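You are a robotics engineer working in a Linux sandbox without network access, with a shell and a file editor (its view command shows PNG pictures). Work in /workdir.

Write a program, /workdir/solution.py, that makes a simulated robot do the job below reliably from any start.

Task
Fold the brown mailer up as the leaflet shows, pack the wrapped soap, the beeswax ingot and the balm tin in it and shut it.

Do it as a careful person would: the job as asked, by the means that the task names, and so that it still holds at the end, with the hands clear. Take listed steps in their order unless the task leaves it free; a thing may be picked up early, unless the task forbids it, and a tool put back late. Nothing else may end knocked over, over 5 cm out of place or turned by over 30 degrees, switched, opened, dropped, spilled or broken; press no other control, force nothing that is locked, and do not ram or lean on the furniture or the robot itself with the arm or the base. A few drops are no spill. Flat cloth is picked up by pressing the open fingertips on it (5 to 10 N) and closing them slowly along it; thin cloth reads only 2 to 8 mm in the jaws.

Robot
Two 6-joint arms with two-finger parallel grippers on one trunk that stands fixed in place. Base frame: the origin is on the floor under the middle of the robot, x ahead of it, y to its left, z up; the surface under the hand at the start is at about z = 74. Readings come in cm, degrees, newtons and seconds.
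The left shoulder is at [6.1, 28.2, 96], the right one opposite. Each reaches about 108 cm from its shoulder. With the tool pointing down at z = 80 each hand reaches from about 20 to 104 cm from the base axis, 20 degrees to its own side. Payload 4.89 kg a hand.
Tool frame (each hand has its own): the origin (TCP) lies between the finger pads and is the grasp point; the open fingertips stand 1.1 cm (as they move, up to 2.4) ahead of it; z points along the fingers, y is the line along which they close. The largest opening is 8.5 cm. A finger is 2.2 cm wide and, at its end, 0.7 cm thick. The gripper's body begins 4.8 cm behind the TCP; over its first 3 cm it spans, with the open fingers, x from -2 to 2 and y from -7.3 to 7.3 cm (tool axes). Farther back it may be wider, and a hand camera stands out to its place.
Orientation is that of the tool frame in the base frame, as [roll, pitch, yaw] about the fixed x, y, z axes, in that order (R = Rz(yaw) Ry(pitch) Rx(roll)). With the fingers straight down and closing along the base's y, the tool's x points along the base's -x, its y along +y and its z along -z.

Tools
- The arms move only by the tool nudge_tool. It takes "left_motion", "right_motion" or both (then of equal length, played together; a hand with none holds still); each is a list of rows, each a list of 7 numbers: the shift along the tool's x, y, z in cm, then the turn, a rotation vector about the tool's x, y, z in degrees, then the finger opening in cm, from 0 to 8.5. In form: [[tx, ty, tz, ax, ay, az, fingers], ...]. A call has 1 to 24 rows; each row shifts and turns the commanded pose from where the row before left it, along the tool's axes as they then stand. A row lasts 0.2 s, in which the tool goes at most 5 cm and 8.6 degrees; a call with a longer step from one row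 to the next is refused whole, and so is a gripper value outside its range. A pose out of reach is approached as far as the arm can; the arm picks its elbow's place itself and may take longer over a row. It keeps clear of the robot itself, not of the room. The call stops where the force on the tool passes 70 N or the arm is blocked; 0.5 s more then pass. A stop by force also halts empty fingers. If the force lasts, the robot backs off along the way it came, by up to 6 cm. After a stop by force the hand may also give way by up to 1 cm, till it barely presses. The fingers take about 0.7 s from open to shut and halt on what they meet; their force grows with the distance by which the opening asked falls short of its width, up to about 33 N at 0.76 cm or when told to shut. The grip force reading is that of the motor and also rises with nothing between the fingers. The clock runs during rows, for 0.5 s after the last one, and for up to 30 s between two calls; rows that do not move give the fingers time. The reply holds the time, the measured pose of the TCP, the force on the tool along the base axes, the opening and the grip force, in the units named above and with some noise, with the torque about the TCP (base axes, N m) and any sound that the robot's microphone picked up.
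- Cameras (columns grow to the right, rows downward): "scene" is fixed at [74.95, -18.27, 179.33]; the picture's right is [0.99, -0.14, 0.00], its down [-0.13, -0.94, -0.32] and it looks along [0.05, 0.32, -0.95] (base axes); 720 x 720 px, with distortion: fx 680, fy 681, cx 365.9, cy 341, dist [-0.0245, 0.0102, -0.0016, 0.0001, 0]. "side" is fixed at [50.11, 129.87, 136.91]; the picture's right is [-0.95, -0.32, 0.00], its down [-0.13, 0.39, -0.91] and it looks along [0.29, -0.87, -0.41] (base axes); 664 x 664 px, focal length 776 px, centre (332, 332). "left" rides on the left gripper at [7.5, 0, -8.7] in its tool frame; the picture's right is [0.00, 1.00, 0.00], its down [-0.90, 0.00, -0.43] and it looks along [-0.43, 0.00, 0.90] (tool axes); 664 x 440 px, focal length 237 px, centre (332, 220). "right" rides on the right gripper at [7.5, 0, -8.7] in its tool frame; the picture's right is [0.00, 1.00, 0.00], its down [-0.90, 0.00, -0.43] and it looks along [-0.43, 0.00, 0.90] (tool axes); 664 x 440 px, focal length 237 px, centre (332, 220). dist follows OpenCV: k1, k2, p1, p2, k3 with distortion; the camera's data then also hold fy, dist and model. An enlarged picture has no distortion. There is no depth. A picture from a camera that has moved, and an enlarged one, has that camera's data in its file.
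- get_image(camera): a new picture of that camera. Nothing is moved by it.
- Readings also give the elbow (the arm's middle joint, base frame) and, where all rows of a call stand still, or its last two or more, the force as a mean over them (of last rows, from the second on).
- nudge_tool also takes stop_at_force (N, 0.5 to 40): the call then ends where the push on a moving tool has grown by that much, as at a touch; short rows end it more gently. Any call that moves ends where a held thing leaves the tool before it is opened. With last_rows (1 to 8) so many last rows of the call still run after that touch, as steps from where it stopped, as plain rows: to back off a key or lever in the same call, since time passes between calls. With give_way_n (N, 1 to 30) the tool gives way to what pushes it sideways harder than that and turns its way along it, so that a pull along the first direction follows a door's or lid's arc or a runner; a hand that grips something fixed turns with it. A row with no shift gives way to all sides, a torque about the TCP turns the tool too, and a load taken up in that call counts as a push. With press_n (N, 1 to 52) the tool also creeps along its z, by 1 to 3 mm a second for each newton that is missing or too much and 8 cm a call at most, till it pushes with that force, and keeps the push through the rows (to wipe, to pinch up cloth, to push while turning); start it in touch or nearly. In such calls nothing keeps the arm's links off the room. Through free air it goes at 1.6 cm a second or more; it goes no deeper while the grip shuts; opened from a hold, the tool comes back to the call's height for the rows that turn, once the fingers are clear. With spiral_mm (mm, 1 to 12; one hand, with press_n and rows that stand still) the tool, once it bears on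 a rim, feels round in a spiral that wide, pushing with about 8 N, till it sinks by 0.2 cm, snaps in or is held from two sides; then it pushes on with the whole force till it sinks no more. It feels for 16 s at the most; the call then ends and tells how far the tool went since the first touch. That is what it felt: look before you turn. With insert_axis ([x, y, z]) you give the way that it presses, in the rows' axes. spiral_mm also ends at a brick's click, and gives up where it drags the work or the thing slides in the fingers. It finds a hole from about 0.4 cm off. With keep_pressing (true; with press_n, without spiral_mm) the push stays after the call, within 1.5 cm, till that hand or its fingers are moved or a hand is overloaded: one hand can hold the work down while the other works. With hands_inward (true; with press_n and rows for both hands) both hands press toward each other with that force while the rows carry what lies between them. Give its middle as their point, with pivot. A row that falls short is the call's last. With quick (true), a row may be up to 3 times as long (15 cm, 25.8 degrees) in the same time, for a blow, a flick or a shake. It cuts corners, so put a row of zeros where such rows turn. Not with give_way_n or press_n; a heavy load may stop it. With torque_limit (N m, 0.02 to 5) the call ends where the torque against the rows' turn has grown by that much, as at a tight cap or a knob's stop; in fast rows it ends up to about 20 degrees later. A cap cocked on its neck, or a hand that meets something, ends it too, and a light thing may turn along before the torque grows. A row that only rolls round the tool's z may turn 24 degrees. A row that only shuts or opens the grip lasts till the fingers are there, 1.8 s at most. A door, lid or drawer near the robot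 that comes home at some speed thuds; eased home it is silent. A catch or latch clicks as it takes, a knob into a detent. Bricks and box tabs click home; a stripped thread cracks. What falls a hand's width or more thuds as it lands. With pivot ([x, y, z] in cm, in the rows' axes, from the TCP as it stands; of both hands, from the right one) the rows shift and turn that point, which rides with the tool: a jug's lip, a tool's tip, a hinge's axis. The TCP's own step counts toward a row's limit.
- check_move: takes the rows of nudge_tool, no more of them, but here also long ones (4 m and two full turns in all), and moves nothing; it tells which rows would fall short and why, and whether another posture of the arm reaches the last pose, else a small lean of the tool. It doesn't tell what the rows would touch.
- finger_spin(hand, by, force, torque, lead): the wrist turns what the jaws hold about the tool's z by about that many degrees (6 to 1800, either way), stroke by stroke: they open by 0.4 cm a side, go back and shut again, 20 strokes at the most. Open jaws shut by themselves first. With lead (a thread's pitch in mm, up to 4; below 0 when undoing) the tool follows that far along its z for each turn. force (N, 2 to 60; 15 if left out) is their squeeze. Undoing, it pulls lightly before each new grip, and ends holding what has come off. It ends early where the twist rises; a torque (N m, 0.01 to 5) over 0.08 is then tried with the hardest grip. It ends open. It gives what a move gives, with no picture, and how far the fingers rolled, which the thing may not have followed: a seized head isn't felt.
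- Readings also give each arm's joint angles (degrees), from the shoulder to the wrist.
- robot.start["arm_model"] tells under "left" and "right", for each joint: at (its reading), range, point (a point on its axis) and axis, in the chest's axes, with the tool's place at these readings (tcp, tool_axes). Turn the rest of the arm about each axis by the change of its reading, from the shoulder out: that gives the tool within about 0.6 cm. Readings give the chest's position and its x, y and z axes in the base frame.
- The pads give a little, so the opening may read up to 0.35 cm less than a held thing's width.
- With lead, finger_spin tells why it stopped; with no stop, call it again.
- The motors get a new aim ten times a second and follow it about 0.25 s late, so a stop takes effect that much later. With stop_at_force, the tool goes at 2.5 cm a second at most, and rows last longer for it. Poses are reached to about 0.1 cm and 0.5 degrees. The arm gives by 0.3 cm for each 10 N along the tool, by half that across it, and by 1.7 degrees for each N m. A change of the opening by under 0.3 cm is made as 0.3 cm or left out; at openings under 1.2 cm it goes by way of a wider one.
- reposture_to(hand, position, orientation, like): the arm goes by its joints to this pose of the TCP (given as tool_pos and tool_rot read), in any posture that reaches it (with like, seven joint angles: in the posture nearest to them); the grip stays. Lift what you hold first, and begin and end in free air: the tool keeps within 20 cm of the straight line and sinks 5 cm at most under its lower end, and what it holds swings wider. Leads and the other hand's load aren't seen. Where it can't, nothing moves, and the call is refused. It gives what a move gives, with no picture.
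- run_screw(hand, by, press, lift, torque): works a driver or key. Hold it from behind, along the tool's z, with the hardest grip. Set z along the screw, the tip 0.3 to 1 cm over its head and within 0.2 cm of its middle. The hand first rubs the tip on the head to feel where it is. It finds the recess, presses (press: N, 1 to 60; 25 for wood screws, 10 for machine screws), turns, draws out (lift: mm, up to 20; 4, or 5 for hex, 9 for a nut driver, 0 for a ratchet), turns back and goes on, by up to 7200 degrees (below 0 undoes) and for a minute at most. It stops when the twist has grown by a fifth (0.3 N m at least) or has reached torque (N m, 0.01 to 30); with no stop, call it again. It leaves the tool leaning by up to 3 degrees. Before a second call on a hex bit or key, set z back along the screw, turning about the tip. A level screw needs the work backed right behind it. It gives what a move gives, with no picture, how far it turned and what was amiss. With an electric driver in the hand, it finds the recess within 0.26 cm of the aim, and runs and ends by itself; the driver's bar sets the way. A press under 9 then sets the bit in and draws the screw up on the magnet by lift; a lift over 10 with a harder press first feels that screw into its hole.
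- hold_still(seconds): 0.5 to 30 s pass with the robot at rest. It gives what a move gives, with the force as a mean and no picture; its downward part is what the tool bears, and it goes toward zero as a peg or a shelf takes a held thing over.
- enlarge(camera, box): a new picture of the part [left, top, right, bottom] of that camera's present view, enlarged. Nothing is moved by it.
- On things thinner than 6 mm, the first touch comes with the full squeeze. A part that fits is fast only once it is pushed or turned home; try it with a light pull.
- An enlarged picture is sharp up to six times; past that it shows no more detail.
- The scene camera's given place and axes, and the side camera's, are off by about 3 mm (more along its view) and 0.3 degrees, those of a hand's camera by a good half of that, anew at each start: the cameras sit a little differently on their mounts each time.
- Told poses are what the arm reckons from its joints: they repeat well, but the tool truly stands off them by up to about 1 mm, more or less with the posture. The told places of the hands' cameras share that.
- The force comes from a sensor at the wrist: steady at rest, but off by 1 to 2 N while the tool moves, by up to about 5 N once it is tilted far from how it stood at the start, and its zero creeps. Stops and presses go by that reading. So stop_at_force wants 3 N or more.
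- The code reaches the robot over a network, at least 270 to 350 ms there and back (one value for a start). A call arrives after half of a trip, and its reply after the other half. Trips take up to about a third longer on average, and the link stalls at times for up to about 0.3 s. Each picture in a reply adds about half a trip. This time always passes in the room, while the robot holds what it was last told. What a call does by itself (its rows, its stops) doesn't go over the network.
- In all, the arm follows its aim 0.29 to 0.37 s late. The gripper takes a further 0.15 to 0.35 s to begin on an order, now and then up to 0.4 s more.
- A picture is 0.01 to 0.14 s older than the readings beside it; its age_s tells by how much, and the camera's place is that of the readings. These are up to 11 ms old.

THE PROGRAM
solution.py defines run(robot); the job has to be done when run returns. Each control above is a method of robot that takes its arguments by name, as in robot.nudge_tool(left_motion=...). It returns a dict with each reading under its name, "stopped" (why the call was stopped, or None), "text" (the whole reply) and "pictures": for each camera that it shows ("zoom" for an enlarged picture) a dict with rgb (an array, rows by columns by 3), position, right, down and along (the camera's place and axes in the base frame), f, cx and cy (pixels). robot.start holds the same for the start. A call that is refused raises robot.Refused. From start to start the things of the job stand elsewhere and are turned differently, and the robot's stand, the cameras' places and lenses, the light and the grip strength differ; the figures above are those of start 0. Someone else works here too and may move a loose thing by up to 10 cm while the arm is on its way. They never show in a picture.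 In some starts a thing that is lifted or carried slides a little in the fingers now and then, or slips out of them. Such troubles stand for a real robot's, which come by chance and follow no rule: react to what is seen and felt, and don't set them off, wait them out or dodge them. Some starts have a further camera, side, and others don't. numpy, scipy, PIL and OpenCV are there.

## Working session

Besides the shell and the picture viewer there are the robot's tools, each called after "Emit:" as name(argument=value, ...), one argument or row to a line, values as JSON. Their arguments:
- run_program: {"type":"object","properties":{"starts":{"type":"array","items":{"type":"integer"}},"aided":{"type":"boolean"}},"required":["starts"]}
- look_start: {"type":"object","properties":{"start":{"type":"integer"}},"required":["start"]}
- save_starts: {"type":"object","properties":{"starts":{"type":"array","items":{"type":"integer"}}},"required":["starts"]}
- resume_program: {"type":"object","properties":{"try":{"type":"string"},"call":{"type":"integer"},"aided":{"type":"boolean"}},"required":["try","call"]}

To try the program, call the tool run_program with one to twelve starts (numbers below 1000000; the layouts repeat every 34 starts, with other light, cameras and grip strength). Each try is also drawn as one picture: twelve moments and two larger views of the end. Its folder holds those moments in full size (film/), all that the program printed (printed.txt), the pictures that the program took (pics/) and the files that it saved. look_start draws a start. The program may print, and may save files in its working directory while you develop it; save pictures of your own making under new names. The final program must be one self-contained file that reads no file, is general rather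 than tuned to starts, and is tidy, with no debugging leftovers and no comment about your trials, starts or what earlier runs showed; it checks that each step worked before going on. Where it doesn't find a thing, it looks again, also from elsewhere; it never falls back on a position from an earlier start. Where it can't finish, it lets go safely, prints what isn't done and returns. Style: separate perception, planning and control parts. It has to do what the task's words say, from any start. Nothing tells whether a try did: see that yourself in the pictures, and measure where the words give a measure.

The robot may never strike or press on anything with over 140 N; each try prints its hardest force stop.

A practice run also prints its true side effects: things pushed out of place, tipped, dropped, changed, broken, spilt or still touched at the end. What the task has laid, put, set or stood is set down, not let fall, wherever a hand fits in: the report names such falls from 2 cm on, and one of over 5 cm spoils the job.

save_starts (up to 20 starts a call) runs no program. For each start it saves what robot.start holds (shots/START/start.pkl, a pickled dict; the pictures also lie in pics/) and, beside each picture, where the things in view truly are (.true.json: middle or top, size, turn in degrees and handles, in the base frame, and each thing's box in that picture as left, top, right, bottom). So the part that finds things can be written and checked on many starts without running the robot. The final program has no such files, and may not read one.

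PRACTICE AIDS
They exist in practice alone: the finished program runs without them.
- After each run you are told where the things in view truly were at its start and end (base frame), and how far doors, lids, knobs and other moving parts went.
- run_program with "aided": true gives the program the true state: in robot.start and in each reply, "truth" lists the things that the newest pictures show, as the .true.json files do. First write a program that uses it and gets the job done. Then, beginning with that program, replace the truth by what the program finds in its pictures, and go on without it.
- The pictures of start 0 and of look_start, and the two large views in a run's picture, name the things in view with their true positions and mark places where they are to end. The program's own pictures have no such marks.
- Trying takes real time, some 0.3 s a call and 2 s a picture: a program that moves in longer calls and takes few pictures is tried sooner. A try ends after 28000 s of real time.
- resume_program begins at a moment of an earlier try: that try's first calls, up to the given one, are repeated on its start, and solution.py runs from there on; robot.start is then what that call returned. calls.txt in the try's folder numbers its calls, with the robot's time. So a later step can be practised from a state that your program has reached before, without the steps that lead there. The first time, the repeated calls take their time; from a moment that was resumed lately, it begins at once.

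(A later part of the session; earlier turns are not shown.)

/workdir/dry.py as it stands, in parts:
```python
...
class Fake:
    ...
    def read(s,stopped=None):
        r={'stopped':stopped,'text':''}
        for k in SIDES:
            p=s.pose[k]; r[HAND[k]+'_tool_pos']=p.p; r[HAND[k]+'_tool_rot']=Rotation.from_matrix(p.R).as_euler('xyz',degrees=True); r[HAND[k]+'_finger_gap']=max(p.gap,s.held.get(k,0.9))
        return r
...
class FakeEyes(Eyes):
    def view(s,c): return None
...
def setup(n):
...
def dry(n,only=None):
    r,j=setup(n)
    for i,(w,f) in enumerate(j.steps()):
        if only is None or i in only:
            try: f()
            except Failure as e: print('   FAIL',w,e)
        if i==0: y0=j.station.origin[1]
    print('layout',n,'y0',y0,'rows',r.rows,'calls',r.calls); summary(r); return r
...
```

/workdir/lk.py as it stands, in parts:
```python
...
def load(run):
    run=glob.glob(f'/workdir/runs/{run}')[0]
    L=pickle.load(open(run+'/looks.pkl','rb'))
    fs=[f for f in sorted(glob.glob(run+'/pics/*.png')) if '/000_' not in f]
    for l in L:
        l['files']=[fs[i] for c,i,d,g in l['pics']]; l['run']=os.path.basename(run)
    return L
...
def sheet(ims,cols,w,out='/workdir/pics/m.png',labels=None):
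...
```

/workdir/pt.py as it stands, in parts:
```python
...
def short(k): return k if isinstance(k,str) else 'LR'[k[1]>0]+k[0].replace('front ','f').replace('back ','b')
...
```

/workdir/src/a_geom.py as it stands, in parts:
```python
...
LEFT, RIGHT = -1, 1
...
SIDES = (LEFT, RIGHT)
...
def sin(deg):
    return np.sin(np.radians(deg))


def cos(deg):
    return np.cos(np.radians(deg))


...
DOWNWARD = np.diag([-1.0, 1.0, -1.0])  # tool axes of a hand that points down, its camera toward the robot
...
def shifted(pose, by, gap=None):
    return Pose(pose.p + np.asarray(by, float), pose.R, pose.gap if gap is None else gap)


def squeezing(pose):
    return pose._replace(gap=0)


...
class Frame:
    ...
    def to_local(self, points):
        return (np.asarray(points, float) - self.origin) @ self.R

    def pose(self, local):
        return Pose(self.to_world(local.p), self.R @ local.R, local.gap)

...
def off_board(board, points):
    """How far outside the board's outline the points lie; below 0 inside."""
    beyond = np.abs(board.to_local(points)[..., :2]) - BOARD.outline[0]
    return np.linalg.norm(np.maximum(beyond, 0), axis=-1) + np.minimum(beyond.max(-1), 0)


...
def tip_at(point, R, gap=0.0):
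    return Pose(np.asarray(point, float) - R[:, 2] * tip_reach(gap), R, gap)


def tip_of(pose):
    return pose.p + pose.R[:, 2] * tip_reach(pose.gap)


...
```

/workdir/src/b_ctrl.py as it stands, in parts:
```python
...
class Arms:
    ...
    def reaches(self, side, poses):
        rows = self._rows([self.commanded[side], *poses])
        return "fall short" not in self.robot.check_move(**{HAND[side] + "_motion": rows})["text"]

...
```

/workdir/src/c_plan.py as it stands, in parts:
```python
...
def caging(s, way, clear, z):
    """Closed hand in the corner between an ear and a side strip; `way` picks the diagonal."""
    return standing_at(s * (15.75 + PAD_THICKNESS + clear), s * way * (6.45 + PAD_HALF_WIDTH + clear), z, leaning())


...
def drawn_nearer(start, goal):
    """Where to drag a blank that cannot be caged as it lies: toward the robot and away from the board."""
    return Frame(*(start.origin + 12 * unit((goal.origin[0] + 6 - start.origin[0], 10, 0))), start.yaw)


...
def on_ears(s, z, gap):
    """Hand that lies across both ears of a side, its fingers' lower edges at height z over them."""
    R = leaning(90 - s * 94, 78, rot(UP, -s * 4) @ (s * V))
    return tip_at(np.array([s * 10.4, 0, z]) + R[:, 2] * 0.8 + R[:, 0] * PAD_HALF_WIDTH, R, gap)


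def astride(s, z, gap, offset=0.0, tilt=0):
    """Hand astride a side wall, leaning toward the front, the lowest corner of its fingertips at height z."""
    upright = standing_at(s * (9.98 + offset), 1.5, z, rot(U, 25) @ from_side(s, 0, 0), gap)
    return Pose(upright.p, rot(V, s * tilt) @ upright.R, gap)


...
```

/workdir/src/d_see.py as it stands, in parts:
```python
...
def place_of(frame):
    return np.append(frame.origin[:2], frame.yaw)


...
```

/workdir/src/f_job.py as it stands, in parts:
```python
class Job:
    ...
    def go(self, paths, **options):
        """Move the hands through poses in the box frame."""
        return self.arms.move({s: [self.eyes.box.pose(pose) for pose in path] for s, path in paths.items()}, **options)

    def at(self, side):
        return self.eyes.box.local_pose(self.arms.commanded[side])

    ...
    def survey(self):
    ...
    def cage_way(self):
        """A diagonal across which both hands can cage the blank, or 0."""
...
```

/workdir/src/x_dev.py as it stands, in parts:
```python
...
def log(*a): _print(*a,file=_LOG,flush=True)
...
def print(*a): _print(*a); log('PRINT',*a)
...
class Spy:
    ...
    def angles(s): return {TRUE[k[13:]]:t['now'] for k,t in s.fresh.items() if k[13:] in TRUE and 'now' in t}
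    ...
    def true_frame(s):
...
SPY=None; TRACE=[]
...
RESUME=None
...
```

```bash
cd /workdir; cat > /tmp/x.py <<'E'
import sys; sys.argv=['x']
src=open('/workdir/dry.py').read().split("if __name__")[0]; exec(src)
np.set_printoptions(precision=1,suppress=True)
for n in range(34):
    r,j=setup(n); j.survey(); e=j.eyes
    for it in range(3):
        box=e.box; o=[]
        for way in (1,-1):
            P={s:[box.pose(caging(s,way,1.2,z)) for z in (6,0)] for s in SIDES}
            o.append((way,round(float(off_board(e.board,tip_of(P[RIGHT][1]))),1),[(j.arms.reaches(s,[shifted(p,(1.5,0,0)) for p in P[s]]),tip_of(P[s][1])[:2],round(float(e.desk.to_local(tip_of(P[s][1]))[1]),1)) for s in SIDES]))
        w=j.cage_way()
        if not w or it: print(n,it,place_of(box),'->',w,o)
        if w: break
        e.box=drawn_nearer(box,j.station)
E
python3 /tmp/x.py | sed 's/array//g' | cut -c1-260
```

```text
10 0 [ 77.4  29.8 -54. ] -> 0 [(1, 23.9, [(True, ([60. , 38.9]), 3.0), (False, ([94.8, 20.7]), 37.8)]), (-1, 13.0, [(True, ([74.2, 49.1]), 17.2), (False, ([80.6, 10.5]), 23.6)])]
10 1 [ 68.6  37.9 -54. ] -> -1 [(1, 31.5, [(True, ([51.2, 47. ]), -5.8), (False, ([86. , 28.9]), 29.0)]), (-1, 21.0, [(True, ([65.3, 57.3]), 8.3), (True, ([71.8, 18.6]), 14.8)])]
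11 0 [ 74.   28.7 -44. ] -> 0 [(1, 24.0, [(True, ([55.3, 34.6]), -1.7), (False, ([92.7, 22.8]), 35.7)]), (-1, 10.3, [(True, ([67.5, 47.2]), 10.5), (False, ([80.5, 10.2]), 23.5)])]
11 1 [ 66.8  38.3 -44. ] -> 0 [(1, 32.0, [(True, ([48.1, 44.2]), -8.9), (False, ([85.5, 32.4]), 28.5)]), (-1, 21.9, [(True, ([60.3, 56.8]), 3.3), (False, ([73.3, 19.8]), 16.3)])]
11 2 [ 66.4  50.3 -44. ] -> 0 [(1, 44.0, [(True, ([47.7, 56.2]), -9.3), (False, ([85.1, 44.4]), 28.1)]), (-1, 33.2, [(True, ([59.9, 68.8]), 2.9), (False, ([73. , 31.8]), 16.0)])]
12 0 [  81.    28.4 -167. ] -> 0 [(1, 17.8, [(False, ([96.1, 40.9]), 39.1), (True, ([65.9, 15.9]), 8.9)]), (-1, 35.2, [(False, ([100.1,  23.8]), 43.1), (False, ([61.9, 33. ]), 4.9)])]
12 1 [  71.1   35.2 -167. ] -> 1 [(1, 27.2, [(True, ([86.3, 47.7]), 29.3), (True, ([56. , 22.7]), -1.0)]), (-1, 44.4, [(True, ([90.2, 30.6]), 33.2), (False, ([52.1, 39.8]), -4.9)])]
19 0 [ 73.8  25.  -42. ] -> 0 [(1, 18.5, [(True, ([54.9, 30.2]), -2.1), (False, ([92.7, 19.8]), 35.7)]), (-1, 1.3, [(True, ([66.6, 43.2]), 9.6), (True, ([81. ,  6.8]), 24.0)])]
19 1 [ 66.7  34.7 -42. ] -> -1 [(1, 24.2, [(True, ([47.8, 39.9]), -9.2), (False, ([85.6, 29.5]), 28.6)]), (-1, 12.2, [(True, ([59.5, 52.9]), 2.5), (True, ([73.9, 16.4]), 16.9)])]
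23 0 [ 72.7  31.6 -45. ] -> 0 [(1, 23.1, [(True, ([54.1, 37.8]), -2.9), (False, ([91.3, 25.4]), 34.3)]), (-1, 10.4, [(True, ([66.5, 50.2]), 9.5), (False, ([78.9, 13. ]), 21.9)])]
23 1 [ 66.4  41.8 -45. ] -> 0 [(1, 33.1, [(True, ([47.8, 48. ]), -9.2), (False, ([85. , 35.6]), 28.0)]), (-1, 21.9, [(True, ([60.2, 60.4]), 3.2), (False, ([72.6, 23.2]), 15.6)])]
23 2 [ 66.5  53.8 -45. ] -> 0 [(1, 45.1, [(True, ([47.9, 60. ]), -9.1), (False, ([85.1, 47.6]), 28.1)]), (-1, 33.4, [(True, ([60.3, 72.4]), 3.3), (False, ([72.7, 35.2]), 15.7)])]
25 0 [ 78.1  24.3 -35. ] -> 0 [(1, 31.9, [(True, ([58.7, 27.2]), 1.7), (False, ([97.5, 21.4]), 40.5)]), (-1, 14.4, [(True, ([68.7, 41.5]), 11.7), (False, ([87.5,  7.1]), 30.5)])]
25 1 [ 69.   32.1 -35. ] -> 0 [(1, 35.3, [(True, ([49.6, 35. ]), -7.4), (False, ([88.4, 29.2]), 31.4)]), (-1, 19.9, [(True, ([59.7, 49.4]), 2.7), (False, ([78.4, 14.9]), 21.4)])]
25 2 [ 66.1  43.8 -35. ] -> 0 [(1, 46.2, [(True, ([46.7, 46.7]), -10.3), (False, ([85.5, 40.9]), 28.5)]), (-1, 31.8, [(True, ([56.7, 61. ]), -0.3), (False, ([75.4, 26.5]), 18.4)])]
```

```bash
cd /workdir; cat > /tmp/x.py <<'E'
import sys; sys.argv=['x']
src=open('/workdir/dry.py').read().split("if __name__")[0]; exec(src)
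np.set_printoptions(precision=1,suppress=True)
for s in SIDES:
  A=ARM[s]; sh=np.array([6.1,-s*28.2,0]); print(s,'base',A.fk(A.at)[2][0])
  for az in (0,15,30,45):
    o=[]
    for z in (74,80):
      q=A.at.copy(); last=None
      for d in np.arange(60,100,0.5):
        p=tip_at(sh+[d*cos(az),s*d*sin(az),z],DOWNWARD)
        for _ in range(3): q,e=A.ik(p.p,p.R,q)
        if e>0.1: break
        last=(d,round(q[2]))
      o.append(last)
    print(s,az,o)
E
python3 /tmp/x.py | sed 's/np.float64//g'; ./lg 048_start19 +1 170 | sed -n '/^STEP 1 /,/^STEP 2/p'; ./lg 048_start12 +1 170 | sed -n '/^STEP 1 /,/^STEP 2/p' | head -9; ./lg 046_start23 +1 170 | head -14
```

```text
-1 base [ 6. 42. 96.]
-1 0 [((91.5), 0), ((91.0), 0)]
-1 15 [((88.0), 0), ((87.5), 0)]
-1 30 [((84.5), 10), ((84.0), 9)]
-1 45 [((82.0), 8), ((81.5), 7)]
1 base [  6. -42.  96.]
1 0 [((91.5), 0), ((91.0), 0)]
1 15 [((88.0), 0), ((87.5), 0)]
1 30 [((84.5), 10), ((84.0), 8)]
1 45 [((82.0), 8), ((81.5), 7)]
STEP 1 bring the blank to the table's edge after call 13
[14] cage_way<shift_mailer check_move every row is in reach
[15] cage_way<shift_mailer check_move right hand would fall short: row 1, 2 (row 1: joint 3 at its end (1 is at the shoulder); short by 20
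[16] drag<shift_mailer t=28.8 | r [ -0.24 -33.18 12. ] F[-2 -1 0] g0.0 p17
[17] hold_floor<drag t=31.6 | l [-0. 1.04 12.01] F[0 0 0] g8.48 p2
[20] LOOK confirm<hold_floor watch s0.79 404 =0.77 -> True [ 73.82 25.03 318.26] err [-0.04 0.05] -0.0 
[21] press<hold_floor t=35.8 | l [-0.01 1.02 1.55] F[0 0 0] g8.48 p2
[22] press<hold_floor t=37.5 | l [-0.01 1.01 0.29] F[-3 -2 13] g8.57 p2
[25] LOOK confirm<hold_floor watch s0.73 231 =0.67 -> True [ 73.83 25.05 318.28] err [-0.05 0.07] -0.0 
[26] drag<shift_mailer t=43.3 | l [0.12 0.94 0.28] F[ 4 0 11] g8.64 p-7
[27] drag<shift_mailer t=45.1 | l [-0.09 0.96 14.01] F[0 0 0] g8.48 p-7
[28] inspect<settle t=47.7 | l [-20.59 0.09 12.03] F[0 0 0] g0.0 p-47 | r [ 11.43 -35.73 11.98] F[-2 0 0] g0.0 p17
[31] LOOK inspect<settle watch s0.80 -149 417 417 =0.76 -> True [ 68.75 30.76 314.45] err [-0.08 0.01] 0.2 
[32] cage_way<shift_mailer check_move every row is in reach
[33] cage_way<shift_mailer check_move every row is in reach
[34] carry_blank<shift_mailer t=54.7 | l [-17.63 8.62 6.04] F[0 0 0] g0.0 p-21 | r [17.48 -8.74 6.11] F[0 0 0] g0.0 p29
[37] LOOK confirm<carry_blank watch s0.65 243 =0.70 -> True [ 68.75 30.74 314.43] err [-0.06 -0.01] 0.2 
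[38] carry_blank<shift_mailer t=58.1 | l [-17.64 8.69 1.5 ] F[0 0 0] g0.0 p-21 | r [17.48 -8.73 1.5 ] F[0 0 0] g0.0 p29
[39] carry_blank<shift_mailer t=60.8 | l [-16.69 7.75 -0. ] F[-2 3 4] g0.0 p-20 | r [16.6 -7.83 0.03] F[ 2 -3 5] g0.0 p30
[40] carry_blank<shift_mailer t=66.8 | l [-7.64 8.93 0.01] F[-5 2 8] g0.0 p-12 | r [ 5.3 -25.39 -0.25] F[ 1 -2 0] g0.0 p36
[41] carry_blank<shift_mailer t=68.6 | l [-7.75 6.97 0.02] F[0 4 5] g0.0 p-12 | r [ 5.07 -27.44 -0.24] F[0 0 0] g0.0 p36
[42] carry_blank<shift_mailer t=71.2 | l [-20.43 11.37 14.06] F[0 0 0] g0.0 p-14 | r [ 20.36 -11.65 13.99] F[1 0 0] g0.0 p35
[43] inspect<settle t=73.8 | l [-23.99 -9.11 12.02] F[ 0 0 -1] g0.0 p-47 | r [23.97 -9.06 12.05] F[-1 -3 0] g0.0 p17
[46] LOOK inspect<settle watch s0.82 433 =0.77 -> True [ 60.71 24.59 -89.57] err [-0.05 0.01] -0.1 
STEP 2 raise the back wall after call 46
STEP 1 bring the blank to the table's edge after call 13
[14] cage_way<shift_mailer check_move every row is in reach
[15] cage_way<shift_mailer check_move every row is in reach
[16] carry_blank<shift_mailer t=31.1 | l [-17.57 -8.69 6.12] F[0 0 0] g0.0 p-8 | r [17.54 8.84 5.93] F[0 0 0] g0.0 p35
[19] LOOK confirm<carry_blank watch s0.74 262 =0.72 -> True [ 80.83 28.41 192.88] err [ 0.15 -0.02] 0.1 
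[20] carry_blank<shift_mailer t=35.7 | l [-17.58 -8.74 1.73] F[ 1 -1 0] g0.0 p-8 | r [17.57 8.78 1.41] F[0 1 0] g0.0 p35
[21] carry_blank<shift_mailer t=39.1 | l [-16.56 -7.71 -0.02] F[-1 1 3] g0.0 p-7 | r [16.62 7.85 0. ] F[3 3 7] g0.0 p35
[22] carry_blank<shift_mailer t=44.8 | l [ 0.9 -16.91 0. ] F[-4 1 6] g0.0 p-13 | r [16.36 16.22 0.01] F[ 3 -2 7] g0.0 p30
[23] carry_blank<shift_mailer t=50.6 | l [ 21.06 -18.45 -0.03] F[-4 -2 8] g0.0 p-15 | r [13.18 17.47 0.01] F[-5 3 7] g0.0 p28
/workdir/runs/046_start23
[1] aside t=3.7 | l [-38.92 6.51 14.05] F[0.4 0.3 0.1] g0.0/24 p-42 | r [ 21.02 -52.42 14.05] F[ 0.2 -0.1 -0.1] g0.0/25 p11
[4] LOOK aside (72.72 31.62 -45.5 t0) 
[5] calibrate t=8.8 | l [-18.43 10.88 22.08] F[-0.1 -0.1 -0.7] g8.48/0 p-22 | r [ 7.26 -14.42 22.06] F[-0.3 -0.3 -0.2] g8.51/0 p34
[8] LOOK calibrate0 (72.70 31.62 -45.5 t0) 
[9] calibrate t=14.0 | l [-18.49 10.93 22.09] F[ 0.4 -0.1 -0.5] g8.48/0 p-22 | r [ 7.27 -14.35 22.08] F[-0.1 -0.1 0.1] g8.51/0 p34
[12] LOOK calibrate1 (72.70 31.62 -45.5 t0) 
[13] check_move every row is in reach
[14] check_move every row is in reach
[15] to cage t=19.6 | l [-17.54 8.77 6.07] F[0.1 0.1 0. ] g0.0/27 p-20 | r [17.61 -8.84 6.06] F[-0.4 0.1 0.4] g0.0/26 p29
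[18] LOOK over cage (72.70 31.62 -45.5 t0) 
[19] t=22.0 | l [-17.54 8.77 1.69] F[-0.6 0.2 0.4] g0.0/27 p-20 | r [17.57 -8.82 1.78] F[0.4 0.1 0.7] g0.0/26 p29
[20] cage t=24.6 | l [-16.58 7.75 -0.03] F[-0.3 1.8 1.9] g0.0/27 p-19 | r [16.64 -7.83 -0.02] F[ 1.8 -1.3 2.9] g0.0/26 p29
[21] carry 0 t=30.3 | l [-11.55 6.72 -0.03] F[-2.5 2.3 2.6] g0.0/28 p-14 | r [ 9.65 -23.2 -0.02] F[2.3 0.7 3.2] g0.0/26 p32
```

```bash
cd /workdir; python3 - <<'E'
import pickle,glob
print({tuple(round(x,1) for x in pickle.load(open(f,'rb'))['chest position']) for f in glob.glob('shots/*/start.pkl')})
E
cat > mkres.py <<'E'
"""python3 mkres.py RUN look-call|s<step> [end]  -> prints the RESUME line"""
import sys,pickle
from lk import *
run,k=sys.argv[1:3]
if k[0]=='s':
    n,S=pickle.load(open(f'runs/{run}/states.pkl','rb'))[int(k[1:])]; step=int(k[1:]); end=int(sys.argv[3])
else:
    l=at(run,int(k)); n,S,step,end=l['n'],l['after'],0,99
print(f'# {run} call {n}\nRESUME=dict(state={S!r},step={step},end={end})')
E
python3 mkres.py 048_start29 139 > src/e_res.py
cat > src/e_lock.py <<'E'
def dev_steps(j,st):
    s=RIGHT
    def tr(tag):
        SPY.fresh={}; j.eyes.view('scene'); j.eyes.view('right'); A=SPY.angles(); t=SPY.true_frame()
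        log('   TRUTH',tag,{short(k):v for k,v in A.items() if 'wing' not in str(k)},t and j.eyes.box.to_local(t.origin),t and round(t.yaw-j.eyes.box.yaw,1))
    def f():
        j.arms.commanded={RIGHT:j.eyes.box.pose(squeezing(astride(s,1.8,0.9))),LEFT:j.eyes.box.pose(on_ears(-s,5.95,5.6))}
        tr('squeezed')
        for gap,force in ((0.87,30),(1.06,30),(1.25,30),(1.5,30),(0,30)):
            j.go({s:[astride(s,1.5,0.9)._replace(gap=gap)]*3}); tr(f'up {gap}')
            j.go({s:[astride(s,1.0-force/22,0.9)._replace(gap=gap)]*2},speed=0.3); tr(f'down {gap}')
        j.go({-s:[on_ears(-s,6.6,5.6)]},speed=0.15); tr('left eased')
    return [('exp',f)]
E
./mk dev e_res.py e_lock.py
```

```text
{(-0.0, -0.0, 96.0)}
1571 solution.py
```

Emit:
resume_program(
  try="048_start29",
  call=142,
  aided=true,
)

```text
start 29: the program ran to its end; ended at 388 s after 36 calls; force stops 0; side effects: order box right side is still touched; order box right roll is still touched; order box right inner is still touched; picture: runs/049_start29/film.png
truly, at the start (base frame, cm): brown mailer middle [75.8, 39.5, 74.1], turned -141.0 degrees; wrapped soap middle [89.3, -0.4, 75.8], turned -98.0 degrees; brown mailer inside top [76.0, 39.1, 74.3], turned -141.0 degrees; beeswax ingot middle [81.2, 0.7, 75.7], turned -98.0 degrees; balm tin middle [73.1, 1.9, 75.7], turned -98.0 degrees; brown mailer front wall middle [69.6, 47.0, 74.1], turned to 0.0 degrees (shut 90.0, open 0.0); brown mailer right front ear middle [59.7, 38.8, 74.1], turned to -0.0 degrees (shut 90.0, open 0.0); brown mailer right outer wall middle [65.1, 30.7, 74.1], turned to 0.0 degrees (shut 90.0, open 0.0); brown mailer right wall top middle [62.2, 28.4, 74.1], turned to 0.0 degrees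 (shut 90.0, open 0.0); brown mailer left front ear middle [79.6, 55.1, 74.1], turned to -0.0 degrees (shut 90.0, open 0.0); brown mailer right inner wall middle [59.4, 26.0, 74.1], turned to 0.0 degrees (shut 90.0, open 0.0); brown mailer back wall middle [82.0, 31.9, 74.1], turned to -0.0 degrees (shut 90.0, open 0.0); brown mailer left outer wall middle [86.4, 48.2, 74.1], turned to 0.0 degrees (shut 90.0, open 0.0); brown mailer right back ear middle [71.9, 23.8, 74.1], turned to 0.0 degrees (shut 90.0, open 0.0); brown mailer left wall top middle [89.3, 50.5, 74.1], turned to 0.0 degrees (shut 90.0, open 0.0); order board middle [81.2, 0.7, 74.4], turned -98.0 degrees
truly, at the end (base frame, cm): brown mailer middle [60.9, 32.2, 74.2], turned -89.0 degrees; wrapped soap middle [89.3, -0.4, 75.8], turned -98.0 degrees; brown mailer inside top [61.3, 32.2, 74.3], turned -89.0 degrees; beeswax ingot middle [81.2, 0.7, 75.7], turned -98.0 degrees; balm tin middle [73.1, 1.9, 75.7], turned -98.0 degrees; brown mailer right outer wall middle [61.1, 21.9, 77.6], turned to 90.0 degrees (shut 90.0, open 0.0); brown mailer right inner wall middle [61.0, 22.5, 77.8], turned to 111.0 degrees (shut 90.0, open 0.0); brown mailer right back ear middle [64.5, 22.3, 77.4], turned to 89.6 degrees (shut 90.0, open 0.0); brown mailer right wall top middle [61.0, 22.2, 81.1], turned to 69.0 degrees (shut 90.0, open 0.0); brown mailer right front ear middle [57.6, 22.2, 77.4], turned to 89.6 degrees (shut 90.0, open 0.0); brown mailer left front ear middle [57.3, 42.7, 77.4], turned to 80.0 degrees (shut 90.0, open 0.0); brown mailer left back ear middle [64.4, 42.9, 77.4], turned to 77.0 degrees (shut 90.0, open 0.0); brown mailer left outer wall middle [60.8, 46.0, 74.2], turned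 to 0.7 degrees (shut 90.0, open 0.0); brown mailer left lid wing middle [67.0, 44.0, 87.3], turned to -0.0 degrees (shut 90.0, open 0.0); brown mailer left wall top middle [60.8, 49.7, 74.2], turned to -0.0 degrees (shut 90.0, open 0.0); brown mailer right lid wing middle [67.3, 20.5, 87.3], turned to 0.0 degrees (shut 90.0, open 0.0)
truly, parts that move: brown mailer front wall turns from 90 (shut) to 0 (open) degrees: 0 at the start, -1.6 to 138.7 on the way, 74.9 at the end; brown mailer right front ear turns from 90 (shut) to 0 (open) degrees: -0 at the start, -7.8 to 143.8 on the way, 89.6 at the end; brown mailer right outer wall turns from 90 (shut) to 0 (open) degrees: 0 at the start, 0 to 94.8 on the way, 90 at the end; brown mailer right wall top turns from 90 (shut) to 0 (open) degrees: 0 at the start, -0.6 to 69.5 on the way, 69 at the end; brown mailer left front ear turns from 90 (shut) to 0 (open) degrees: -0 at the start, -7.8 to 144.8 on the way, 80 at the end; brown mailer right inner wall turns from 90 (shut) to 0 (open) degrees: 0 at the start, 0 to 113 on the way, 111 at the end; brown mailer back wall turns from 90 (shut) to 0 (open) degrees: -0 at the start, -0.8 to 139.3 on the way, 90.5 at the end; brown mailer left outer wall turns from 90 (shut) to 0 (open) degrees: 0 at the start, 0 to 1.8 on the way, 0.7 at the end
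The mailer is folded, packed and shut.
```

```bash
cd /workdir; ./lg 049_start29 +1 230 | sed "s/'//g; s/Lbear[^,}]*,\? \?//; s/Louter[^,}]*,\? \?//; s/Ltop[^,}]*,\? \?//; s/Linner[^,}]*,\? \?//; s/Lfear[^,}]*,\? \?//" | cut -c1-170; python3 - <<'E'
from lk import *
fs=sorted(glob.glob('runs/049_start29/pics/*.png')); print(len(fs),fs[-3:])
r=[f for f in fs if 'right' in f]
sheet([np.array(Image.open(f).convert('RGB')) for f in (r[-1],r[-3])],2,700)
E
```

```text
/workdir/runs/049_start29
STEP 0 exp after call 1
 TRUTH squeezed {Rinner: 111.4, Router: 90.0, Rtop: 68.6, Rbear: 89.6, Rfear: 89.6, } [-0.19 -0.03 0.05] -0.1
[4] t=352.5 | l [-9.53 -0. 7.3 ] F[ 2 0 16] g5.56 p-39 | r [9.86 1.46 1.94] F[-2 0 -1] g0.91 p45
 TRUTH up 0.87 {Rinner: 112.9, Router: 90.1, Rbear: 89.7, Rtop: 67.0, Rfear: 89.7, } [-0.16 -0.07 0.05] -0.1
[7] t=356.3 | l [-9.52 -0.02 7.31] F[ 1 0 15] g5.56 p-39 | r [9.85 1.44 1.2 ] F[ 2 -4 19] g0.91 p45
 TRUTH down 0.87 {Router: 90.0, Rinner: 111.4, Rbear: 89.6, Rtop: 68.5, Rfear: 89.6, } [-0.16 -0.07 0.05] -0.1
[10] t=359.8 | l [-9.57 -0. 7.3 ] F[ 1 0 16] g5.56 p-39 | r [9.87 1.49 1.93] F[-1 0 -2] g1.04 p45
 TRUTH up 1.06 {Router: 90.1, Rinner: 113.0, Rbear: 89.7, Rtop: 66.3, Rfear: 89.7, } [-0.16 -0.07 0.05] -0.1
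[13] t=363.6 | l [-9.49 -0.03 7.31] F[ 1 0 14] g5.56 p-39 | r [9.81 1.45 1.12] F[ 2 -5 19] g1.09 p45
 TRUTH down 1.06 {Router: 89.9, Rinner: 109.5, Rbear: 89.6, Rtop: 69.3, Rfear: 89.6, back: 90.4} [-0.16 -0.08 0.05] -0.1
[16] t=366.4 | l [-9.55 -0.01 7.3 ] F[ 0 -1 16] g5.56 p-39 | r [9.89 1.45 1.96] F[-1 -1 -1] g1.35 p45
 TRUTH up 1.25 {Router: 89.9, Rinner: 110.6, Rbear: 89.6, Rtop: 67.4, Rfear: 89.6, } [-0.16 -0.07 0.05] -0.1
[19] t=370.2 | l [-9.49 -0.03 7.3 ] F[ 1 0 14] g5.56 p-39 | r [9.79 1.42 1.11] F[ 2 -4 19] g1.35 p45
 TRUTH down 1.25 {Router: 89.9, Rinner: 108.0, Rbear: 89.6, Rtop: 69.3, Rfear: 89.6, back: 90.5} [-0.13 -0.08 0.05] -0.1
[22] t=372.9 | l [-9.55 -0.01 7.3 ] F[ 1 -1 16] g5.56 p-39 | r [9.87 1.47 1.94] F[-1 0 -2] g1.35 p45
 TRUTH up 1.5 {Router: 89.9, Rinner: 110.4, Rbear: 89.6, Rtop: 67.5, Rfear: 89.6, } [-0.12 -0.07 0.05] -0.1
[25] t=376.7 | l [-9.48 -0.04 7.28] F[ 2 0 14] g5.56 p-39 | r [9.8 1.45 1.1 ] F[ 2 -4 17] g1.35 p45
 TRUTH down 1.5 {Router: 89.9, Rinner: 108.0, Rbear: 89.6, Rtop: 69.4, Rfear: 89.6, back: 90.5} [-0.13 -0.03 0.05] -0.1
[28] t=379.4 | l [-9.6 -0. 7.28] F[ 0 -1 15] g5.56 p-39 | r [9.93 1.44 1.7 ] F[-2 0 -5] g0.91 p45
 TRUTH up 0 {Router: 90.0, Rinner: 111.2, Rbear: 89.6, Rtop: 68.8, Rfear: 89.6, } [-0.06 -0.03 0.05] -0.1
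[31] t=383.2 | l [-9.48 -0.02 7.29] F[ 2 -1 14] g5.56 p-39 | r [9.98 1.55 1.16] F[ 8 -4 18] g0.91 p45
 TRUTH down 0 {Router: 90.0, Rinner: 111.0, Rbear: 89.6, Rtop: 69.0, Rfear: 89.6, } [-0.06 -0. 0.05] 0.2
[34] t=386.4 | l [-9.46 -0.02 7.55] F[ 2 0 -2] g5.49 p-39 | r [9.89 1.62 1.18] F[ 5 -4 20] g0.91 p45
 TRUTH left eased {Router: 90.0, Rinner: 111.0, Rbear: 89.6, Rtop: 69.0, Rfear: 89.6, } [-0.12 0.07 0.05] 0.4
PRINT The mailer is folded, packed and shut.
25 ['runs/049_start29/pics/209_right.png', 'runs/049_start29/pics/211_scene.png', 'runs/049_start29/pics/212_right.png']
```

View /workdir/pics/m.png

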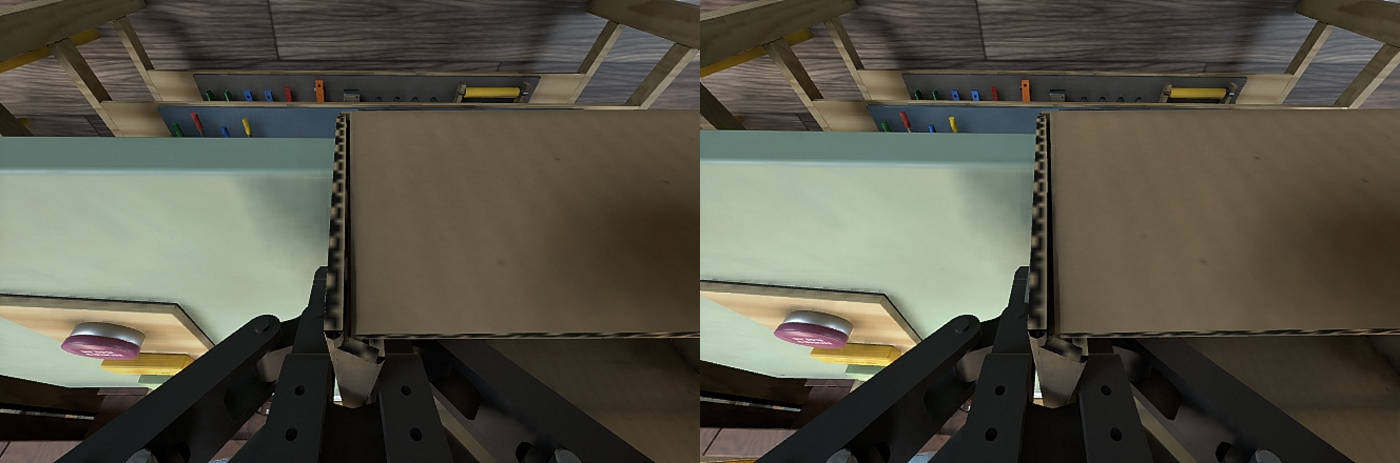

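```bash
cd /workdir; cat > src/e_lock.py <<'E'
def dev_steps(j,st):
    s=RIGHT
    def tr(tag):
        SPY.fresh={}; j.eyes.view('scene'); j.eyes.view('right'); j.eyes.view('left'); A=SPY.angles(); t=SPY.true_frame()
        log('   TRUTH',tag,{short(k):v for k,v in A.items() if 'wing' not in str(k) and k[1]!=-1})
    def f():
        j.arms.commanded={RIGHT:j.eyes.box.pose(squeezing(astride(s,1.8,0.9))),LEFT:j.eyes.box.pose(on_ears(-s,5.95,5.6))}
        for z in (6.3,6.55,6.8):
            j.go({s:[astride(s,1.8,2.2,-0.6)]*3})
            j.go({-s:[on_ears(-s,z,5.6)]*2},speed=0.15); tr(f'loose {z}')
            j.go({s:[squeezing(astride(s,1.8,0.9))]*4}); tr('squeezed')
            j.go({s:[astride(s,1.5,0.87)]*3})
            j.go({s:[astride(s,1.0-30/22,0.87)]*2},speed=0.3); t=j.arms.reading['text']; log(list(j.arms.reading)); tr('down')
            j.go({s:[astride(s,1.8,0.87)]})
    return [('exp',f)]
E
./mk dev e_res.py e_lock.py
```

```text
1573 solution.py
```

Emit:
resume_program(
  try="048_start29",
  call=142,
  aided=true,
)

```text
start 29: the program ran to its end; ended at 401 s after 46 calls; force stops 0; side effects: order box left back ear is still touched; order box right side is still touched; order box right inner is still touched; picture: runs/050_start29/film.png
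truly, at the start (base frame, cm): brown mailer middle [75.8, 39.5, 74.1], turned -141.0 degrees; wrapped soap middle [89.3, -0.4, 75.8], turned -98.0 degrees; brown mailer inside top [76.0, 39.1, 74.3], turned -141.0 degrees; beeswax ingot middle [81.2, 0.7, 75.7], turned -98.0 degrees; balm tin middle [73.1, 1.9, 75.7], turned -98.0 degrees; brown mailer front wall middle [69.6, 47.0, 74.1], turned to 0.0 degrees (shut 90.0, open 0.0); brown mailer right front ear middle [59.7, 38.8, 74.1], turned to -0.0 degrees (shut 90.0, open 0.0); brown mailer right outer wall middle [65.1, 30.7, 74.1], turned to 0.0 degrees (shut 90.0, open 0.0); brown mailer right wall top middle [62.2, 28.4, 74.1], turned to 0.0 degrees (shut 90.0, open 0.0); brown mailer left front ear middle [79.6, 55.1, 74.1], turned to -0.0 degrees (shut 90.0, open 0.0); brown mailer right inner wall middle [59.4, 26.0, 74.1], turned to 0.0 degrees (shut 90.0, open 0.0); brown mailer back wall middle [82.0, 31.9, 74.1], turned to -0.0 degrees (shut 90.0, open 0.0); brown mailer left outer wall middle [86.4, 48.2, 74.1], turned to 0.0 degrees (shut 90.0, open 0.0); brown mailer right back ear middle [71.9, 23.8, 74.1], turned to 0.0 degrees (shut 90.0, open 0.0); brown mailer left wall top middle [89.3, 50.5, 74.1], turned to 0.0 degrees (shut 90.0, open 0.0); order board middle [81.2, 0.7, 74.4], turned -98.0 degrees
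truly, at the end (base frame, cm): brown mailer middle [61.1, 32.1, 74.8], turned -90.0 degrees; wrapped soap middle [89.3, -0.4, 75.8], turned -98.0 degrees; brown mailer inside top [61.5, 32.1, 74.9], turned -90.0 degrees; beeswax ingot middle [81.2, 0.7, 75.7], turned -98.0 degrees; balm tin middle [73.1, 1.9, 75.7], turned -98.0 degrees; brown mailer right outer wall middle [61.2, 21.9, 78.7], turned to 89.8 degrees (shut 90.0, open 0.0); brown mailer right inner wall middle [61.1, 22.5, 78.8], turned to 105.5 degrees (shut 90.0, open 0.0); brown mailer right back ear middle [64.7, 22.2, 78.5], turned to 89.6 degrees (shut 90.0, open 0.0); brown mailer right front ear middle [57.7, 22.2, 78.4], turned to 89.6 degrees (shut 90.0, open 0.0); brown mailer right wall top middle [61.1, 22.4, 82.1], turned to 74.6 degrees (shut 90.0, open 0.0); brown mailer left front ear middle [57.5, 42.7, 77.6], turned to 79.8 degrees (shut 90.0, open 0.0); brown mailer left back ear middle [64.6, 42.7, 77.6], turned to 81.3 degrees (shut 90.0, open 0.0); brown mailer left outer wall middle [61.0, 45.8, 74.3], turned to 1.4 degrees (shut 90.0, open 0.0); brown mailer left lid wing middle [67.4, 44.4, 87.4], turned to -0.0 degrees (shut 90.0, open 0.0); brown mailer left wall top middle [61.0, 49.6, 74.2], turned to 0.3 degrees (shut 90.0, open 0.0); brown mailer back wall middle [67.5, 32.3, 78.2], turned to 89.7 degrees (shut 90.0, open 0.0)
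truly, parts that move: brown mailer front wall turns from 90 (shut) to 0 (open) degrees: 0 at the start, 0 to 0 on the way, 0 at the end; brown mailer right front ear turns from 90 (shut) to 0 (open) degrees: -0 at the start, -0 to 89.8 on the way, 89.6 at the end; brown mailer right outer wall turns from 90 (shut) to 0 (open) degrees: 0 at the start, 0 to 90.2 on the way, 89.8 at the end; brown mailer right wall top turns from 90 (shut) to 0 (open) degrees: 0 at the start, 0 to 80.6 on the way, 74.6 at the end; brown mailer left front ear turns from 90 (shut) to 0 (open) degrees: -0 at the start, -0 to 83.4 on the way, 79.8 at the end; brown mailer right inner wall turns from 90 (shut) to 0 (open) degrees: 0 at the start, 0 to 115.4 on the way, 105.5 at the end; brown mailer back wall turns from 90 (shut) to 0 (open) degrees: -0 at the start, -0 to 90.3 on the way, 89.7 at the end; brown mailer left outer wall turns from 90 (shut) to 0 (open) degrees: 0 at the start, 0 to 2.8 on the way, 1.4 at the end
The mailer is folded, packed and shut.
```

```bash
cd /workdir; ./lg 050_start29 +1 430 | sed "s/'//g" | grep -v "^.stopped" | cut -c1-170; grep -o "'[a-z_]*sound[a-z_]*'\|'heard'" runs/050_start29/log.txt | sort -u
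```

```text
/workdir/runs/050_start29
STEP 0 exp after call 1
[2] t=350.7 | l [-9.53 0. 7.3 ] F[ 1 0 16] g5.56 p-39 | r [9.32 1.48 2.24] F[ 0 -1 0] g2.21 p45
[3] t=352.5 | l [-9.52 0.01 7.35] F[2 1 5] g5.51 p-39
 TRUTH loose 6.3 {Rinner: 102.9, Router: 89.2, Rtop: 64.2, Rfear: 89.6, back: 89.5, Rbear: 89.5}
[7] t=356.1 | l [-9.53 -0.02 7.37] F[2 0 6] g5.51 p-39 | r [9.88 1.49 2.17] F[-2 -1 0] g0.91 p45
 TRUTH squeezed {Rinner: 114.7, Router: 90.2, Rtop: 65.2, Rbear: 89.7, Rfear: 89.7}
[11] t=360.1 | l [-9.52 -0.02 7.37] F[2 1 6] g5.51 p-39 | r [9.9 1.54 1.94] F[1 0 2] g0.91 p45
[12] t=362.8 | r [9.88 1.46 1.04] F[ 4 -2 19] g0.91 p45 [heard: click, click]
 TRUTH down {Router: 89.7, Rinner: 99.7, Rbear: 89.6, Rtop: 80.6, Rfear: 89.6, back: 89.0}
[16] t=365.7 | l [-9.57 -0.02 7.38] F[ 0 -1 7] g5.51 p-39 | r [9.95 1.48 2.06] F[-1 -1 -4] g1.09 p45
[17] t=367.4 | l [-9.43 -0.02 7.38] F[2 0 7] g5.51 p-39 | r [9.38 1.51 2.29] F[4 0 0] g2.24 p45
[18] t=370.0 | l [-9.37 0.03 7.47] F[1 0 0] g5.49 p-39
 TRUTH loose 6.55 {Rinner: 99.9, Router: 89.7, Rtop: 79.4, Rbear: 89.6, Rfear: 89.6}
[22] t=373.5 | r [9.89 1.51 2.2 ] F[0 0 0] g0.96 p45
 TRUTH squeezed {Rinner: 101.0, Router: 89.9, Rtop: 79.3, Rbear: 89.6, Rfear: 89.6}
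[26] t=378.5 | r [9.92 1.42 2. ] F[0 0 0] g0.96 p45
[27] t=381.2 | r [9.9 1.43 1.06] F[ 4 -3 18] g0.91 p45
 TRUTH down {Router: 89.9, Rinner: 103.4, Rbear: 89.6, Rtop: 76.8, Rfear: 89.6, back: 89.6}
[31] t=384.1 | r [9.95 1.41 2.14] F[ 1 0 -3] g1.09 p45
[32] t=385.8 | r [9.31 1.44 2.33] F[ 0 -1 -1] g2.21 p45
[33] t=387.4 | l [-9.35 0.02 7.65] F[ 1 0 -2] g5.49 p-39
 TRUTH loose 6.8 {Rinner: 103.5, Router: 89.8, Rtop: 75.7, Rbear: 89.6, Rfear: 89.6}
[37] t=391.0 | r [9.9 1.46 2.33] F[ 0 -1 0] g0.91 p45
 TRUTH squeezed {Rinner: 104.4, Router: 89.9, Rtop: 75.9, Rbear: 89.6, Rfear: 89.6}
[41] t=395.1 | r [9.9 1.41 1.99] F[ 1 0 -1] g0.91 p45
[42] t=397.7 | r [9.84 1.39 1.12] F[ 3 -4 18] g0.91 p45
 TRUTH down {Router: 89.9, Rinner: 105.5, Rbear: 89.6, Rfear: 89.6, Rtop: 74.6, back: 89.7}
[46] t=400.6 | r [9.98 1.47 2.14] F[ 1 -1 -3] g0.99 p45
PRINT The mailer is folded, packed and shut.
'heard'
```

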